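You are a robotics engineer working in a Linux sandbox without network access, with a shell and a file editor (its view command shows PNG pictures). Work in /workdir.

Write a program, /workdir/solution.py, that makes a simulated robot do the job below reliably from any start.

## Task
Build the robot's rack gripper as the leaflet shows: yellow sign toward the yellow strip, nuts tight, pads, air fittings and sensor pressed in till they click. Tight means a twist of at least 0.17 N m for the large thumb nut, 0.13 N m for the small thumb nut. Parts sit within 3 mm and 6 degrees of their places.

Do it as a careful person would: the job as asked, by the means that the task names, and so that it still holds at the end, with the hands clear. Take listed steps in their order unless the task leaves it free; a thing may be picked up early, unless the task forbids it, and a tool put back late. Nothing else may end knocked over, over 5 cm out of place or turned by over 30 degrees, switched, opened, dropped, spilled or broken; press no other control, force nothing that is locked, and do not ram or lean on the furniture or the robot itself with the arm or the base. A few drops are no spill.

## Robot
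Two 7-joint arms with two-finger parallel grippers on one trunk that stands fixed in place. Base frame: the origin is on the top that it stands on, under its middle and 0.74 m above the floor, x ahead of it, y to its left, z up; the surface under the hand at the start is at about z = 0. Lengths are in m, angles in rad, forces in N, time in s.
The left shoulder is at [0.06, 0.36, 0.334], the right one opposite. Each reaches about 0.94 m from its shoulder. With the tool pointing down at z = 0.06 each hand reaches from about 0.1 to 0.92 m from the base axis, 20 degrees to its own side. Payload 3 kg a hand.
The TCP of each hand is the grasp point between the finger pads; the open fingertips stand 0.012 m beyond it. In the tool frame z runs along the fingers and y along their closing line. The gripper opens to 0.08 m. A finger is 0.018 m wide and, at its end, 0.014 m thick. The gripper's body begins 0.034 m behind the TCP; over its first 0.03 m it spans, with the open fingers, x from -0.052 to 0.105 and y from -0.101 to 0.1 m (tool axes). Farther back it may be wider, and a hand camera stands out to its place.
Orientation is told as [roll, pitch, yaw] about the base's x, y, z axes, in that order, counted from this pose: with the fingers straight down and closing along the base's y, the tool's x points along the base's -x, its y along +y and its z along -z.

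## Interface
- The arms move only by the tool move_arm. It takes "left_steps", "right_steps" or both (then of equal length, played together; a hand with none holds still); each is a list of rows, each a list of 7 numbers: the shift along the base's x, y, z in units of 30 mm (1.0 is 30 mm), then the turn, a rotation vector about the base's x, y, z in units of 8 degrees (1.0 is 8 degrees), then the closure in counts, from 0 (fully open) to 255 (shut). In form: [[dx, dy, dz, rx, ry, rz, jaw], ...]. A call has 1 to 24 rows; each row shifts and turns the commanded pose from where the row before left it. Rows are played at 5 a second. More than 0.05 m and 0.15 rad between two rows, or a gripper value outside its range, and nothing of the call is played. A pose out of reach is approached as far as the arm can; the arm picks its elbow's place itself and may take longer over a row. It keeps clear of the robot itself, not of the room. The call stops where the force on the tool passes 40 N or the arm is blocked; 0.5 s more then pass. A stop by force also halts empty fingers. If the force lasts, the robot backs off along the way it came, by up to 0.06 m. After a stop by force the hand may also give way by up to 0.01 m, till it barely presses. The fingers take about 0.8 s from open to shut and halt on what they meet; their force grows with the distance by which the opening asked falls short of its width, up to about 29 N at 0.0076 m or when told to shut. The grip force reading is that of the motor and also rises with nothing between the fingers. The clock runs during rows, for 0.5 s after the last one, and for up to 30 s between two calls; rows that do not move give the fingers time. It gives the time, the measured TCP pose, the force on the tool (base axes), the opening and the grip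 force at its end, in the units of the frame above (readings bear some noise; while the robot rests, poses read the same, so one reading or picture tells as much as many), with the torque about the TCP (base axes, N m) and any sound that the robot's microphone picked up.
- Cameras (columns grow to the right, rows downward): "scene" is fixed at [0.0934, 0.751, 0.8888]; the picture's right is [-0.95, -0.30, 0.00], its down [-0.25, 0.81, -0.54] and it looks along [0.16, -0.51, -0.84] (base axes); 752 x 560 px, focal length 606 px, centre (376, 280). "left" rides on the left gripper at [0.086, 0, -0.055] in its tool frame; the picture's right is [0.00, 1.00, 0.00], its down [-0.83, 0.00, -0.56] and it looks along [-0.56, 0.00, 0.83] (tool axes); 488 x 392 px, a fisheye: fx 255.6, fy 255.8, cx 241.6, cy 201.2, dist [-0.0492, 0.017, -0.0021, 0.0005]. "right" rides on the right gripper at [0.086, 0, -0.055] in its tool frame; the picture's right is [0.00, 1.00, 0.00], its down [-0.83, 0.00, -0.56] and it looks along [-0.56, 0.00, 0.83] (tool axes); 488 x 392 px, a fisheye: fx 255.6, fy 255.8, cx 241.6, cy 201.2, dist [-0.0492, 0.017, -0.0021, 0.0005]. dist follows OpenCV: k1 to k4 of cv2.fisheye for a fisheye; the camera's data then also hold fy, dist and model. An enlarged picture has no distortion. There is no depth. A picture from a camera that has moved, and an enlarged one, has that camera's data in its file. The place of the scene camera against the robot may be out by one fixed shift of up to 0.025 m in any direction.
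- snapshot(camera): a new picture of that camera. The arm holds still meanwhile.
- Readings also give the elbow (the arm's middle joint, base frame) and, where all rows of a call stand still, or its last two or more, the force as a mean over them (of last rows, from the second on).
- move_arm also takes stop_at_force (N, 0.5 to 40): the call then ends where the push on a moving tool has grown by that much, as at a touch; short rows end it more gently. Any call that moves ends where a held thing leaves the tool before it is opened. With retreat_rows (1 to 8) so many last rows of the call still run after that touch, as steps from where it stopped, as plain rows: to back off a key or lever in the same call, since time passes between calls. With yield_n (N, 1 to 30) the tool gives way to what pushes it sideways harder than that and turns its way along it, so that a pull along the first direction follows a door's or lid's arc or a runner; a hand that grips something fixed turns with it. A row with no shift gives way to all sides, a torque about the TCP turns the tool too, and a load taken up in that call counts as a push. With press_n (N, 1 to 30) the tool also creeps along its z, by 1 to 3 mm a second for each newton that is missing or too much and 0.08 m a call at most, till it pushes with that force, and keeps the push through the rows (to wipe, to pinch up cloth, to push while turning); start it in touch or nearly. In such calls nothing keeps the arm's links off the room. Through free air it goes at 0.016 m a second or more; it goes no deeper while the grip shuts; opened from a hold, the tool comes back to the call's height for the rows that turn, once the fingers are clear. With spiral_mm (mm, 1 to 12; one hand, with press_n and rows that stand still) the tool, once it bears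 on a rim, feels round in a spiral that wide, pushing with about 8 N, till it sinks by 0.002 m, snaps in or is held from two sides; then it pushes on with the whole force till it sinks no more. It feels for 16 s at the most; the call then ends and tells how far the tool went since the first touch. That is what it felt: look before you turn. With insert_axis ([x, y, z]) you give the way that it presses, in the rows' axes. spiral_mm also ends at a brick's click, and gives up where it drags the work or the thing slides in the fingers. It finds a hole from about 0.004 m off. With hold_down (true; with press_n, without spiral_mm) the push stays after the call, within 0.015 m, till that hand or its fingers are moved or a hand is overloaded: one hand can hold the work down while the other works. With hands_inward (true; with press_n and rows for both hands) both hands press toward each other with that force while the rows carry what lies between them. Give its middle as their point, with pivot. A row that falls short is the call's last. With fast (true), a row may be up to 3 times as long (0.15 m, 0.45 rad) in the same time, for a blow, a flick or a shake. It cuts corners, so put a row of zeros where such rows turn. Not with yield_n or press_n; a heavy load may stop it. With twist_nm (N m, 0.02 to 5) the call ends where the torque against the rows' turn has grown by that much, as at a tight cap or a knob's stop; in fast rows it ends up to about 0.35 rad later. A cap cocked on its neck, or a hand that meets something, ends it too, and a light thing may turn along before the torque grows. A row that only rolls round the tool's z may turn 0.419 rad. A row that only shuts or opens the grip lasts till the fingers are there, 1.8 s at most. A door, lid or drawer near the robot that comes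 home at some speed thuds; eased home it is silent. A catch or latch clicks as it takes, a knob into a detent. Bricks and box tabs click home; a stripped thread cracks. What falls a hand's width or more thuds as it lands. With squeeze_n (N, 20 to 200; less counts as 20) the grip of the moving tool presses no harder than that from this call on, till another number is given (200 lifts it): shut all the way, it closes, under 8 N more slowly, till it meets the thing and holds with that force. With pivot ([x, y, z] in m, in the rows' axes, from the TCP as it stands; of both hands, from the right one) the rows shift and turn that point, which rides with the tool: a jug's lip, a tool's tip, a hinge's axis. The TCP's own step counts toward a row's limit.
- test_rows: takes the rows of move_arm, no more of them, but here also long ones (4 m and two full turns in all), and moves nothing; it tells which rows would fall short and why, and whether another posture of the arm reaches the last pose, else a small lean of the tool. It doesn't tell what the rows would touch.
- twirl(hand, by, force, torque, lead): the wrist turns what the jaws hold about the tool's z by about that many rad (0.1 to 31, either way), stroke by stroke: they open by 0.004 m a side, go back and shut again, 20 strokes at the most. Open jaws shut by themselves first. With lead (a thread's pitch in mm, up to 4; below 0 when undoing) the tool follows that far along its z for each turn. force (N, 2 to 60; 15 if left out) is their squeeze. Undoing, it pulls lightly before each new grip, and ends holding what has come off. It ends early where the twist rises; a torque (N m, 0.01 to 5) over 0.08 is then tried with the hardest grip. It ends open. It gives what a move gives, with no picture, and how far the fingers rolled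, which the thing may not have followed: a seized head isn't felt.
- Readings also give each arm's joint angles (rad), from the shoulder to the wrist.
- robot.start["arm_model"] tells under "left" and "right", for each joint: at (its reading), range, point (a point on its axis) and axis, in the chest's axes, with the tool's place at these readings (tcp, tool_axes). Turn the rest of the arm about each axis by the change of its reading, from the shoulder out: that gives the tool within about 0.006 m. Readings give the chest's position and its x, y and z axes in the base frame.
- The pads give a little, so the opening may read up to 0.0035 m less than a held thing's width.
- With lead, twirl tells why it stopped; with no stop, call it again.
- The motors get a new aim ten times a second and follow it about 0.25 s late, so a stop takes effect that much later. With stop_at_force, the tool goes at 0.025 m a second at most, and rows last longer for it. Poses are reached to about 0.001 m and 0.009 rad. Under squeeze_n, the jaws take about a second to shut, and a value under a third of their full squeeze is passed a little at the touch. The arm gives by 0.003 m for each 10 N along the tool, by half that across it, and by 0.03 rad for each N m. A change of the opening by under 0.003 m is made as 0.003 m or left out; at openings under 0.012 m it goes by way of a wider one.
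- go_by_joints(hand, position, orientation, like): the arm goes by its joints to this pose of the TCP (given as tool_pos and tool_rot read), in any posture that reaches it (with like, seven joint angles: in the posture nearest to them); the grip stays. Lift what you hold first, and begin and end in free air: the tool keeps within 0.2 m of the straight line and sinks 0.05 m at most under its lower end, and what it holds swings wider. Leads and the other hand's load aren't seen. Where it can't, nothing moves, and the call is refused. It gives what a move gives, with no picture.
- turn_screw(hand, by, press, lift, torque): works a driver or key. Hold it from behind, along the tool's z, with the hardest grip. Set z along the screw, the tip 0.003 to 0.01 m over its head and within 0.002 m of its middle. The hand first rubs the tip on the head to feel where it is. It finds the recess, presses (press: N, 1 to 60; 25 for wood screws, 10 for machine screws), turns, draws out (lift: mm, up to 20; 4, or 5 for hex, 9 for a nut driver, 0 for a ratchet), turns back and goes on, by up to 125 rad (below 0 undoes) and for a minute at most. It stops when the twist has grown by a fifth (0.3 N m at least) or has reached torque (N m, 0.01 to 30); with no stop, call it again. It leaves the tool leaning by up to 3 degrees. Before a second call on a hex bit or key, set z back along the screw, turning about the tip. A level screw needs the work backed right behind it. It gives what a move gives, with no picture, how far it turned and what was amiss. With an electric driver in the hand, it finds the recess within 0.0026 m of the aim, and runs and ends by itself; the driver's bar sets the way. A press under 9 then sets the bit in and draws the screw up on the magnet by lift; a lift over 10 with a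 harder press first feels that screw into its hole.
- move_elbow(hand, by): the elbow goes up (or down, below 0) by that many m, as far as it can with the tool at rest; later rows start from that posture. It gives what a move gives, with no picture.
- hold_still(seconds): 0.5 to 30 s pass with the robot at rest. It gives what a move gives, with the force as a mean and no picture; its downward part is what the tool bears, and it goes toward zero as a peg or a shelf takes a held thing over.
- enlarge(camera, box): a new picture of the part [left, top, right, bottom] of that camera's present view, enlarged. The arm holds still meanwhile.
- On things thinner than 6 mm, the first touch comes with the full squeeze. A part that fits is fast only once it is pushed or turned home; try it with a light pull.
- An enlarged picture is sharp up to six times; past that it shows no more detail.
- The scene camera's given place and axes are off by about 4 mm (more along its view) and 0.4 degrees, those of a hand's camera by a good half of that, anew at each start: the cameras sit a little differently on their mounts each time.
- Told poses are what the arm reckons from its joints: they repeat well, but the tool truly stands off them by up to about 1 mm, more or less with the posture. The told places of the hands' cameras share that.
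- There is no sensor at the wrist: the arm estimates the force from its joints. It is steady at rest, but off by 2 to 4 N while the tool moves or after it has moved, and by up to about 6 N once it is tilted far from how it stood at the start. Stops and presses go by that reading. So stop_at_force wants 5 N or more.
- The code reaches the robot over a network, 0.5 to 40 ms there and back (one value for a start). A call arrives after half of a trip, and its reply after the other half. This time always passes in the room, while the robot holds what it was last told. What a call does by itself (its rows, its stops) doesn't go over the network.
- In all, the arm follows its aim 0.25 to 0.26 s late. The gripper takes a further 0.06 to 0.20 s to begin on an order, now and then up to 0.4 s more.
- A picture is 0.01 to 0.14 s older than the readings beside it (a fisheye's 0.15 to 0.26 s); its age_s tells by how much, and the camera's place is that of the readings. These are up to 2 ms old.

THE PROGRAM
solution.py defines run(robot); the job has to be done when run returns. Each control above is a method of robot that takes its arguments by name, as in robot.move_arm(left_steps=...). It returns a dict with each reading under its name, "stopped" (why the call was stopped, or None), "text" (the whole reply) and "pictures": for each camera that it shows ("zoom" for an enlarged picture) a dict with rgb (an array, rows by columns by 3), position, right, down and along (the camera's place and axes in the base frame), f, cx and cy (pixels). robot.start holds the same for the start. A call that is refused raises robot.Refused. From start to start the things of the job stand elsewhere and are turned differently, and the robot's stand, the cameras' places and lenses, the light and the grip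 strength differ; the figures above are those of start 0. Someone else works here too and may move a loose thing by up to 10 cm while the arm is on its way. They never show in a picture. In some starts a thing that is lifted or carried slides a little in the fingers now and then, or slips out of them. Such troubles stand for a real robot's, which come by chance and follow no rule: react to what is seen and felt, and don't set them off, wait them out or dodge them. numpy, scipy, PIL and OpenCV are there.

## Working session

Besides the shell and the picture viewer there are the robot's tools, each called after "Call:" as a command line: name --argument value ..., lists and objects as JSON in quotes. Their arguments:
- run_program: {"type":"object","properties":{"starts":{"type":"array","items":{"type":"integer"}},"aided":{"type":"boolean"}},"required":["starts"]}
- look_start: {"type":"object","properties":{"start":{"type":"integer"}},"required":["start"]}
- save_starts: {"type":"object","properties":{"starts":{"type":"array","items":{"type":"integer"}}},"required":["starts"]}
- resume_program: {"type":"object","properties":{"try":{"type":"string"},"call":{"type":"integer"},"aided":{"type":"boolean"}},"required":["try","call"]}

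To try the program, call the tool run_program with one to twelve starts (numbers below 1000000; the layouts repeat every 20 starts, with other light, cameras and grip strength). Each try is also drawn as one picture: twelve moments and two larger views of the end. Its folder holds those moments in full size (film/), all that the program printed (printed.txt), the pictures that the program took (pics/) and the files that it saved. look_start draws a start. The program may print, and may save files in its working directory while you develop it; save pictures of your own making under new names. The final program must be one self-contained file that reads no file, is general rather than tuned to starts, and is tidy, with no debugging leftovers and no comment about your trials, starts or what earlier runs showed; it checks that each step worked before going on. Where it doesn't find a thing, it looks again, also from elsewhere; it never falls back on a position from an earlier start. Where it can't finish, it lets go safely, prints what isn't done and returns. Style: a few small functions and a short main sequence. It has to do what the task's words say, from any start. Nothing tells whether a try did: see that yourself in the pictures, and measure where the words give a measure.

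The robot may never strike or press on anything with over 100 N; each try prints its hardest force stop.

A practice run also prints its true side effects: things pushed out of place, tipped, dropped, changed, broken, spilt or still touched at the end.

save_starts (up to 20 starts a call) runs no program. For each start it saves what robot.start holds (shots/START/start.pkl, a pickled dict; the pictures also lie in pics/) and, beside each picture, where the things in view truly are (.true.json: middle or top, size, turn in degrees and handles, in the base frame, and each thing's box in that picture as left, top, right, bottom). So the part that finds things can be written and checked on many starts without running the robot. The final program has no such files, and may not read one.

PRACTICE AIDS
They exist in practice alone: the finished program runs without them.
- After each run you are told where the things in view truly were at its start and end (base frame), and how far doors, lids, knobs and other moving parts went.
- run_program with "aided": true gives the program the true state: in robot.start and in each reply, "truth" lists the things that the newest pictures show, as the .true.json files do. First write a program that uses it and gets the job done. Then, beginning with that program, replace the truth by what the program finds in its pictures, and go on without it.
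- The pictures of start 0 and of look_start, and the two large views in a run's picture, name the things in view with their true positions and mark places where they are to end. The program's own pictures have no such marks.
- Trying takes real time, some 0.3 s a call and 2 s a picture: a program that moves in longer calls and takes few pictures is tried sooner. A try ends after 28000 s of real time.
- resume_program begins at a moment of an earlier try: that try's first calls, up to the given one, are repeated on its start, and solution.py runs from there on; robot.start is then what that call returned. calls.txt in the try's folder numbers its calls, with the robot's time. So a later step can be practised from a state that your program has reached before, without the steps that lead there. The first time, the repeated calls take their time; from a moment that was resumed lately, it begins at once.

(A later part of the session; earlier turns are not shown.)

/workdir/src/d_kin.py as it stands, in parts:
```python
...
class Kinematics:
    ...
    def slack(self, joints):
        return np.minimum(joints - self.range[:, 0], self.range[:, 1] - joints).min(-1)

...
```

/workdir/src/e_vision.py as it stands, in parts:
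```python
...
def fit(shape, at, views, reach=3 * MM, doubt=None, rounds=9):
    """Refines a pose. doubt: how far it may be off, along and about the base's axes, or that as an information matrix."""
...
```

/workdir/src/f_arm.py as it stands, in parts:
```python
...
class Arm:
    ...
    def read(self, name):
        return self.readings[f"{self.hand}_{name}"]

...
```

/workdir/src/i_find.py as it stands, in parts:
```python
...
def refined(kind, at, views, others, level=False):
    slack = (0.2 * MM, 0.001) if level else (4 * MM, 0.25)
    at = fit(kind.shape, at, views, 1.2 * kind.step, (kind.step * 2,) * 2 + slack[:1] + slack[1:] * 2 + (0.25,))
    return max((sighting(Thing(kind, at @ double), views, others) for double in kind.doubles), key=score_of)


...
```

```bash
cd /workdir; export OPENBLAS_NUM_THREADS=1; python3 - <<'EOF'
p='src/i_find.py'; s=open(p).read()
s=s.replace("""    at = fit(kind.shape, at, views, 1.2 * kind.step, (kind.step * 2,) * 2 + slack[:1] + slack[1:] * 2 + (0.25,))
""","""    reach, rounds = (3 * kind.step, 14) if kind.floor else (1.2 * kind.step, 9)
    at = fit(kind.shape, at, views, reach, (kind.step * 2,) * 2 + slack[:1] + slack[1:] * 2 + (0.25,), rounds)
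""")
open(p,'w').write(s)
EOF
(python3 dev/p6.py 0 1 2 3 4 5 6 7 8 9 > /tmp/a.txt & python3 dev/p6.py 10 11 12 13 14 15 16 17 18 19 > /tmp/b.txt; wait); cat /tmp/a.txt /tmp/b.txt
```

```text
0 pl 5 lf 8 19s er pl 1.2/0 per b 0.7/0  leaf 2.0/1 ts bo 0.4/0 dy bo 1.1/0 least crowd 204 false 28 7
1 pl 1 lf 1 18s er pl 0.6/-0 per b 0.6/1  leaf 1.4/0 ts bo 0.4/-0 dy bo 1.7/-0 least crowd 311 false 49 7
2 pl 6 lf 5 16s er pl 1.2/0 per b 1.2/-0  leaf 1.0/0 ts bo 1.4/0 dy bo 0.6/0 least crowd 335 false 30 7
3 pl 3 lf 5 17s er pl 1.2/0 per b 1.0/0  leaf 2.2/-0 ts bo 1.8/-0 dy bo 1.2/0 least crowd 225 false 98 7
4 pl 4 lf 2 17s er pl 0.7/-0 per b 2.0/-0  leaf 1.5/-0 ts bo 0.5/0 dy bo 0.5/1 least crowd 334 false 46 7
5 pl 1 lf 2 19s er pl 0.7/0 per b 1.8/0  leaf 1.3/0 ts bo 0.8/-0 dy bo 1.0/1 least crowd 351 false 35 7
6 pl 2 lf 2 17s er pl 1.3/0 per b 1.8/-0  leaf 1.4/0 ts bo 1.0/0 dy bo 1.9/0 least crowd 301 false 173 7
7 pl 1 lf 2 17s er pl 1.8/0 per b 2.4/0  leaf 2.4/0 ts bo 1.8/-0 dy bo 1.9/0 least crowd 310 false 43 7
8 pl 6 lf 4 17s er pl 0.6/0 per b 1.0/0  leaf 2.1/-0 ts bo 1.2/0 dy bo 1.6/0 least crowd 246 false 45 7
9 pl 2 lf 2 19s er pl 1.1/0 per b 1.0/-0  leaf 1.7/0 ts bo 0.6/0 dy bo 1.3/0 least crowd 153 false 36 7
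10 pl 5 lf 4 19s er pl 1.3/-0 per b 1.2/1  leaf 1.0/-0 ts bo 1.0/0 dy bo 0.8/-0 least crowd 235 false 68 7
11 pl 1 lf 1 17s er pl 1.3/-0 per b 1.2/0  leaf 1.4/-0 ts bo 0.6/-0 dy bo 2.9/-0 least crowd 300 false 59 7
12 pl 1 lf 2 17s er pl 0.6/1 per b 0.4/-0  leaf 1.1/0 ts bo 0.4/0 dy bo 2.5/1 least crowd 319 false 105 7
13 pl 4 lf 1 17s er pl 1.2/-0 per b 1.4/-0  leaf 1.0/-0 ts bo 0.8/-0 dy bo 1.7/-1 least crowd 81 false 78 7
14 pl 2 lf 1 18s er pl 0.5/0 per b 1.3/0  leaf 1.3/0 ts bo 0.3/-0 dy bo 2.5/0 least crowd 187 false 82 7
15 pl 3 lf 3 18s er pl 1.4/-0 per b 1.4/-0  leaf 0.8/0 ts bo 1.2/0 dy bo 1.5/-0 least crowd 302 false 86 7
16 pl 3 lf 2 18s er pl 1.2/0 per b 1.6/0  leaf 1.5/0 ts bo 0.9/-0 dy bo 1.5/0 least crowd 312 false 43 7
17 pl 3 lf 3 19s er pl 0.5/0 per b 1.2/0  leaf 0.4/-0 ts bo 1.5/0 dy bo 1.4/0 least crowd 307 false 95 7
18 pl 6 lf 6 21s er pl 0.7/0 per b 1.1/-0  leaf 1.9/0 ts bo 1.6/-0 dy bo 1.6/-0 least crowd 309 false 182 7
19 pl 4 lf 4 17s er pl 1.7/-0 per b 1.8/0  leaf 0.8/-0 ts bo 0.7/0 dy bo 2.0/-0 least crowd 300 false 91 7
```

```bash
cd /workdir; grep -h -i -B1 -A3 "heard" runs/01[0-3]_start0/printed.txt | cut -c1-260 | head -40; tail -30 runs/013_start0/printed.txt | cut -c1-220
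```

```text
   settle [0.58 0.52 1.53]/11 [0.65 0.24 0.49]/7 [-0.55  0.04  0.29]/7 [-0.55  0.04  0.29]/7 [ 0.18 -0.22 -0.36]/6
[over] t=536.7 left [437.7 200.1 128.7] F=[0.7, 2.2, -2.2] T=[-0.1, 0.05, -0.07] gap=5.5 gf=28.3 stop= []
[down] t=541.0 left [438.8 199.9 107.2] F=[-1.1, 2.1, 5.2] T=[-0.11, 0.13, -0.08] gap=5.5 gf=28.8 stop= []
   part vs goal  [ 1.11 -0.29  0.23] [ 0.06  0.33 -0.16]
[open] t=543.3 left [438.6 199.8 107.4] F=[-0.2, 1.5, 0.2] T=[-0.1, 0.11, -0.06] gap=13.6 gf=0.2 stop= []
  ends [-0.39 -0.13  0.25] [ 0.14  0.13 -0.05] [0.32 0.27]
grips 4
PICK small thumb nut left 0.24 (np.float64(-0.0), array([0., 0., 0.]), array([ 220., -176.,   18.])) (np.float64(-173.0), array([-0., -0.,  0.]), array([402.96, 196.91,  97.24]))
  refit [ 1.31 -0.17  0.09] [-0.05 -0.15 -0.12] [0.09 0.08]
   settle [ 0.31  0.57 -0.79]/2 [-0.19 -0.53  0.21]/2
[at] t=553.9 left [ 221.1 -176.7   18.3] F=[-0.4, 1.0, -1.1] T=[-0.15, -0.06, 0.04] gap=35.6 gf=0.1 stop= []
[grip] t=555.0 left [ 221.1 -176.7   18.3] F=[-0.7, 1.1, -1.1] T=[-0.16, -0.06, 0.05] gap=18.0 gf=29.2 stop= []
[lift] t=556.9 left [ 221.5 -176.5   68.2] F=[-0.6, 1.9, -3.2] T=[-0.15, -0.05, -0.12] gap=18.0 gf=29.3 stop= []
held moved in hand (tool axes) [-0.28 -0.47  0.39] [ 0.06  0.12 -0.  ] [0.06 0.06]
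Traceback (most recent call last):
  File "solution.py", line 1058, in run
    nut('small thumb nut',B.at@flat(0,.020,.048),[6,18],0.013,B,38,0.8,0.0192)
    ~~~^^^^^^^^^^^^^^^^^^^^^^^^^^^^^^^^^^^^^^^^^^^^^^^^^^^^^^^^^^^^^^^^^^^^^^^
  File "solution.py", line 1029, in nut
    T=b.present(m,rise,base=base); b.where(a)
  File "solution.py", line 978, in present
    b.travel(a,s.hover(a,G0,0.005),then=[G]); a.move(shifted(G0,Z*0.003))
    ~~~~~~~~^^^^^^^^^^^^^^^^^^^^^^^^^^^^^^^^
  File "solution.py", line 792, in travel
    raise Trouble(f"the {arm.hand} arm was stopped on its way: {arm.readings['stopped']}")
<run_path>.Trouble: the left arm was stopped on its way: stopped in row 20 (left hand): the held thing left the tool; the commanded pose is now the measured one
```

```bash
cd /workdir; grep -h -E "stroke|tighten|twirl|turn\]" runs/01[0-3]_start0/printed.txt | cut -c1-200 | head -50
```

```text
[turn] t=219.3 left [388.2 134.2  67.2] F=[-15.3, 2.8, 5.0] T=[0.1, -0.16, 0.15] gap=21.8 gf=28.5 stop=None ['stops so far: 1, the hardest at 40 N'] {'stops so far': '1, the hardest at 40 N'}
[turn] t=226.0 left [387.8 133.7  65.7] F=[-12.0, 1.7, 6.6] T=[-0.22, 0.28, 0.03] gap=23.1 gf=29.1 stop=None ['stops so far: 1, the hardest at 40 N'] {'stops so far': '1, the hardest at 40 N'}
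[turn] t=232.6 left [387.7 133.2  65.3] F=[-13.5, 1.4, 4.8] T=[0.01, 0.32, 0.0] gap=23.1 gf=29.6 stop=None ['stops so far: 1, the hardest at 40 N'] {'stops so far': '1, the hardest at 40 N'}
[twirl] t=258.5 left [389.7 137.5  66.5] F=[-0.9, 0.9, -1.1] T=[-0.02, -0.12, -0.03] gap=36.3 gf=0.1 stop=None ['stops so far: 1, the hardest at 40 N', 'fingers rolled: 6.283', 'strokes: 3'] {'stops s
[turn] t=137.8 left [389.  137.3  63.7] F=[-3.5, 0.3, 2.6] T=[0.02, -0.06, -0.11] gap=22.4 gf=29.5 stop=None []
[stroke 0 13 73 T0=-0.11] t=145.9 left [389.6 137.4  63.9] F=[-1.5, 1.0, -1.9] T=[-0.04, -0.15, 0.11] gap=23.1 gf=29.3 stop=stopped in row 2 (left hand): the torque grew by the amount asked; the comma
[tighten -26.7] t=152.9 left [389.5 137.5  65. ] F=[-0.2, 1.9, -0.9] T=[-0.05, 0.0, 0.08] gap=22.4 gf=29.0 stop=None []
[tighten -29.8] t=154.0 left [389.5 137.5  65. ] F=[-1.7, 1.1, -0.7] T=[0.05, -0.16, 0.04] gap=22.4 gf=28.4 stop=None []
[tighten -32.6] t=155.1 left [389.5 137.5  65. ] F=[-0.2, 1.3, -1.9] T=[0.01, 0.03, 0.05] gap=22.4 gf=28.9 stop=None []
[tighten -35.5] t=156.2 left [389.4 137.5  65. ] F=[1.9, 1.6, -1.6] T=[-0.19, 0.12, 0.0] gap=22.4 gf=29.0 stop=None []
[tighten -38.7] t=157.4 left [389.4 137.5  65. ] F=[-0.3, 1.0, -2.5] T=[-0.04, 0.0, -0.01] gap=22.4 gf=28.9 stop=None []
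[tighten -41.8] t=158.5 left [389.4 137.5  65. ] F=[-1.9, 2.2, -0.4] T=[-0.18, -0.31, 0.02] gap=22.4 gf=29.0 stop=None []
[tighten -44.7] t=159.6 left [389.4 137.5  65. ] F=[-2.1, 2.5, -0.5] T=[-0.14, -0.2, -0.06] gap=22.4 gf=29.5 stop=None []
[tighten -47.7] t=160.8 left [389.4 137.5  65. ] F=[-1.4, 1.9, -2.9] T=[-0.14, -0.13, -0.05] gap=22.4 gf=28.9 stop=None []
[tighten -26.7] t=167.5 left [390.  137.3  64.7] F=[-1.2, 1.9, -1.7] T=[-0.25, -0.09, -0.06] gap=22.9 gf=28.4 stop=None []
[tighten -29.5] t=168.6 left [390.  137.3  64.7] F=[-0.1, 2.0, -1.6] T=[-0.16, 0.05, -0.08] gap=22.9 gf=29.0 stop=None []
[tighten -32.5] t=169.8 left [390.  137.2  64.7] F=[0.4, 3.3, -1.6] T=[-0.22, 0.12, -0.06] gap=22.9 gf=28.5 stop=None []
[tighten -35.8] t=170.9 left [390.  137.2  64.7] F=[-0.5, 1.3, -2.5] T=[-0.14, -0.15, -0.04] gap=22.9 gf=28.6 stop=None []
[tighten -38.6] t=172.0 left [389.9 137.2  64.7] F=[-1.1, 2.0, -0.4] T=[-0.05, -0.07, 0.02] gap=22.9 gf=29.0 stop=None []
[tighten -41.5] t=173.2 left [389.9 137.1  64.7] F=[-0.7, 2.7, -0.3] T=[-0.2, -0.07, 0.07] gap=22.9 gf=29.2 stop=None []
[tighten -44.5] t=174.3 left [389.9 137.1  64.7] F=[0.1, 1.1, -2.1] T=[-0.1, 0.01, -0.09] gap=22.9 gf=29.3 stop=None []
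[tighten -47.7] t=175.4 left [389.9 137.1  64.7] F=[0.1, 1.1, -1.8] T=[-0.02, 0.12, 0.06] gap=22.9 gf=29.0 stop=None []
[turn] t=126.3 left [391.2 137.2  71.4] F=[-1.5, 0.3, 5.0] T=[-0.28, -0.06, -0.07] gap=22.7 gf=29.3 stop= []
[stroke 0 150 225 T0=-0.02] t=135.2 left [390.4 137.1  69.4] F=[0.6, 1.2, -0.3] T=[0.06, 0.05, 0.1] gap=0.0 gf=22.8 stop= []
[stroke 1 151 376 T0=-0.08] t=143.8 left [391.1 137.4  71.6] F=[-1.7, 2.0, -2.9] T=[-0.18, -0.1, -0.02] gap=0.0 gf=22.2 stop= []
[stroke 2 150 526 T0=0.14] t=152.5 left [390.7 138.5  69.3] F=[1.4, 3.2, -0.1] T=[-0.18, 0.14, -0.02] gap=0.0 gf=22.8 stop= []
[stroke 3 151 677 T0=-0.08] t=161.2 left [390.6 135.6  69.5] F=[-0.5, 3.0, -1.7] T=[-0.2, -0.12, 0.05] gap=0.0 gf=22.7 stop= []
[stroke 4 150 827 T0=-0.02] t=169.8 left [390.9 137.8  69.4] F=[-0.6, 2.4, -2.4] T=[-0.26, -0.12, -0.01] gap=0.0 gf=23.1 stop= []
[stroke 5 151 978 T0=-0.09] t=178.9 left [390.  138.1  69.5] F=[-1.5, 2.4, -1.7] T=[-0.24, -0.16, 0.03] gap=0.0 gf=22.6 stop= []
[stroke 6 150 1128 T0=0.11] t=187.6 left [391.2 135.7  69.7] F=[-0.8, 1.5, -2.5] T=[-0.06, -0.03, 0.05] gap=0.0 gf=23.3 stop= []
[stroke 7 150 1278 T0=0.16] t=196.3 left [390.7 137.4  67.3] F=[0.1, 1.6, -2.9] T=[-0.14, -0.15, -0.01] gap=0.0 gf=23.3 stop= []
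[stroke 8 150 1428 T0=0.05] t=204.7 left [390.7 137.2  67.5] F=[-1.1, 0.5, 0.3] T=[0.02, 0.0, 0.09] gap=0.0 gf=23.5 stop= []
[stroke 9 151 1579 T0=-0.07] t=213.4 left [390.3 137.9  67.4] F=[-0.6, 1.3, -0.6] T=[-0.12, -0.14, 0.01] gap=0.0 gf=22.4 stop= []
[stroke 10 151 1729 T0=0.03] t=222.0 left [390.9 137.5  67.4] F=[-2.0, 2.7, -3.0] T=[-0.23, -0.21, 0.04] gap=0.0 gf=22.4 stop= []
[stroke 11 150 1880 T0=0.09] t=230.7 left [390.2 137.4  67.5] F=[-1.0, 1.8, -2.7] T=[-0.06, -0.11, -0.14] gap=0.0 gf=23.3 stop= []
[stroke 12 150 2030 T0=0.07] t=239.4 left [391.1 137.4  65.5] F=[0.6, 1.6, -3.6] T=[-0.1, 0.02, -0.09] gap=0.0 gf=22.8 stop= []
[stroke 13 150 2181 T0=-0.02] t=247.8 left [390.7 137.5  65.2] F=[-0.5, 2.1, -1.7] T=[-0.16, 0.08, 0.02] gap=0.0 gf=22.8 stop= []
[stroke 14 151 2331 T0=0.0] t=256.5 left [390.4 137.2  65.9] F=[-1.3, 0.9, -1.8] T=[0.05, -0.09, -0.03] gap=0.0 gf=22.6 stop= []
[stroke 15 151 2482 T0=0.01] t=265.1 left [390.5 137.2  63.6] F=[0.7, 2.2, 1.6] T=[-0.18, 0.08, -0.01] gap=0.0 gf=22.9 stop= []
[stroke 16 150 2632 T0=-0.14] t=274.3 left [390.6 137.5  63.7] F=[0.0, 3.2, -0.4] T=[-0.19, -0.1, -0.05] gap=0.0 gf=22.8 stop= []
[stroke 17 150 2782 T0=0.01] t=283.2 left [390.6 138.   63.3] F=[-3.4, 2.1, 5.0] T=[-0.08, 0.02, -0.02] gap=0.0 gf=22.9 stop= []
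[stroke 18 151 2933 T0=-0.08] t=291.6 left [390.8 137.3  64.1] F=[-0.5, 0.7, -0.6] T=[0.06, 0.0, -0.05] gap=0.0 gf=22.0 stop= []
[stroke 19 150 3083 T0=-0.02] t=300.4 left [390.7 138.4  63.4] F=[0.2, 2.2, -1.8] T=[-0.11, 0.05, -0.07] gap=0.0 gf=22.6 stop= []
[stroke 20 151 3234 T0=-0.03] t=309.1 left [390.4 135.3  63.4] F=[-1.0, 1.7, -0.5] T=[-0.1, 0.01, -0.01] gap=0.0 gf=22.7 stop= []
[stroke 21 150 3384 T0=-0.09] t=319.3 left [390.4 137.7  61.4] F=[0.2, -0.1, -0.4] T=[0.1, -0.1, -0.11] gap=5.3 gf=28.5 stop= []
[stroke 22 150 3534 T0=-0.14] t=328.9 left [390.5 137.5  63.3] F=[-1.0, 1.3, 3.3] T=[0.03, -0.11, -0.1] gap=0.0 gf=20.9 stop= []
[stroke 23 151 3684 T0=-0.07] t=338.4 left [390.3 138.   60.3] F=[0.7, 0.6, -0.7] T=[-0.04, 0.04, -0.04] gap=5.3 gf=28.8 stop= []
[stroke 24 150 3834 T0=-0.1] t=347.9 left [390.7 137.8  59.6] F=[-0.4, -0.9, 0.0] T=[-0.22, 0.1, -0.01] gap=5.3 gf=29.3 stop= []
[stroke 25 150 3984 T0=0.01] t=356.5 left [391.1 137.8  61.6] F=[-1.4, -1.7, -2.6] T=[0.14, -0.04, -0.09] gap=5.3 gf=29.5 stop= []
[stroke 26 150 4134 T0=-0.08] t=365.6 left [390.4 137.8  60.5] F=[-0.2, 0.9, -0.8] T=[-0.18, -0.09, -0.1] gap=5.3 gf=29.7 stop= []
```

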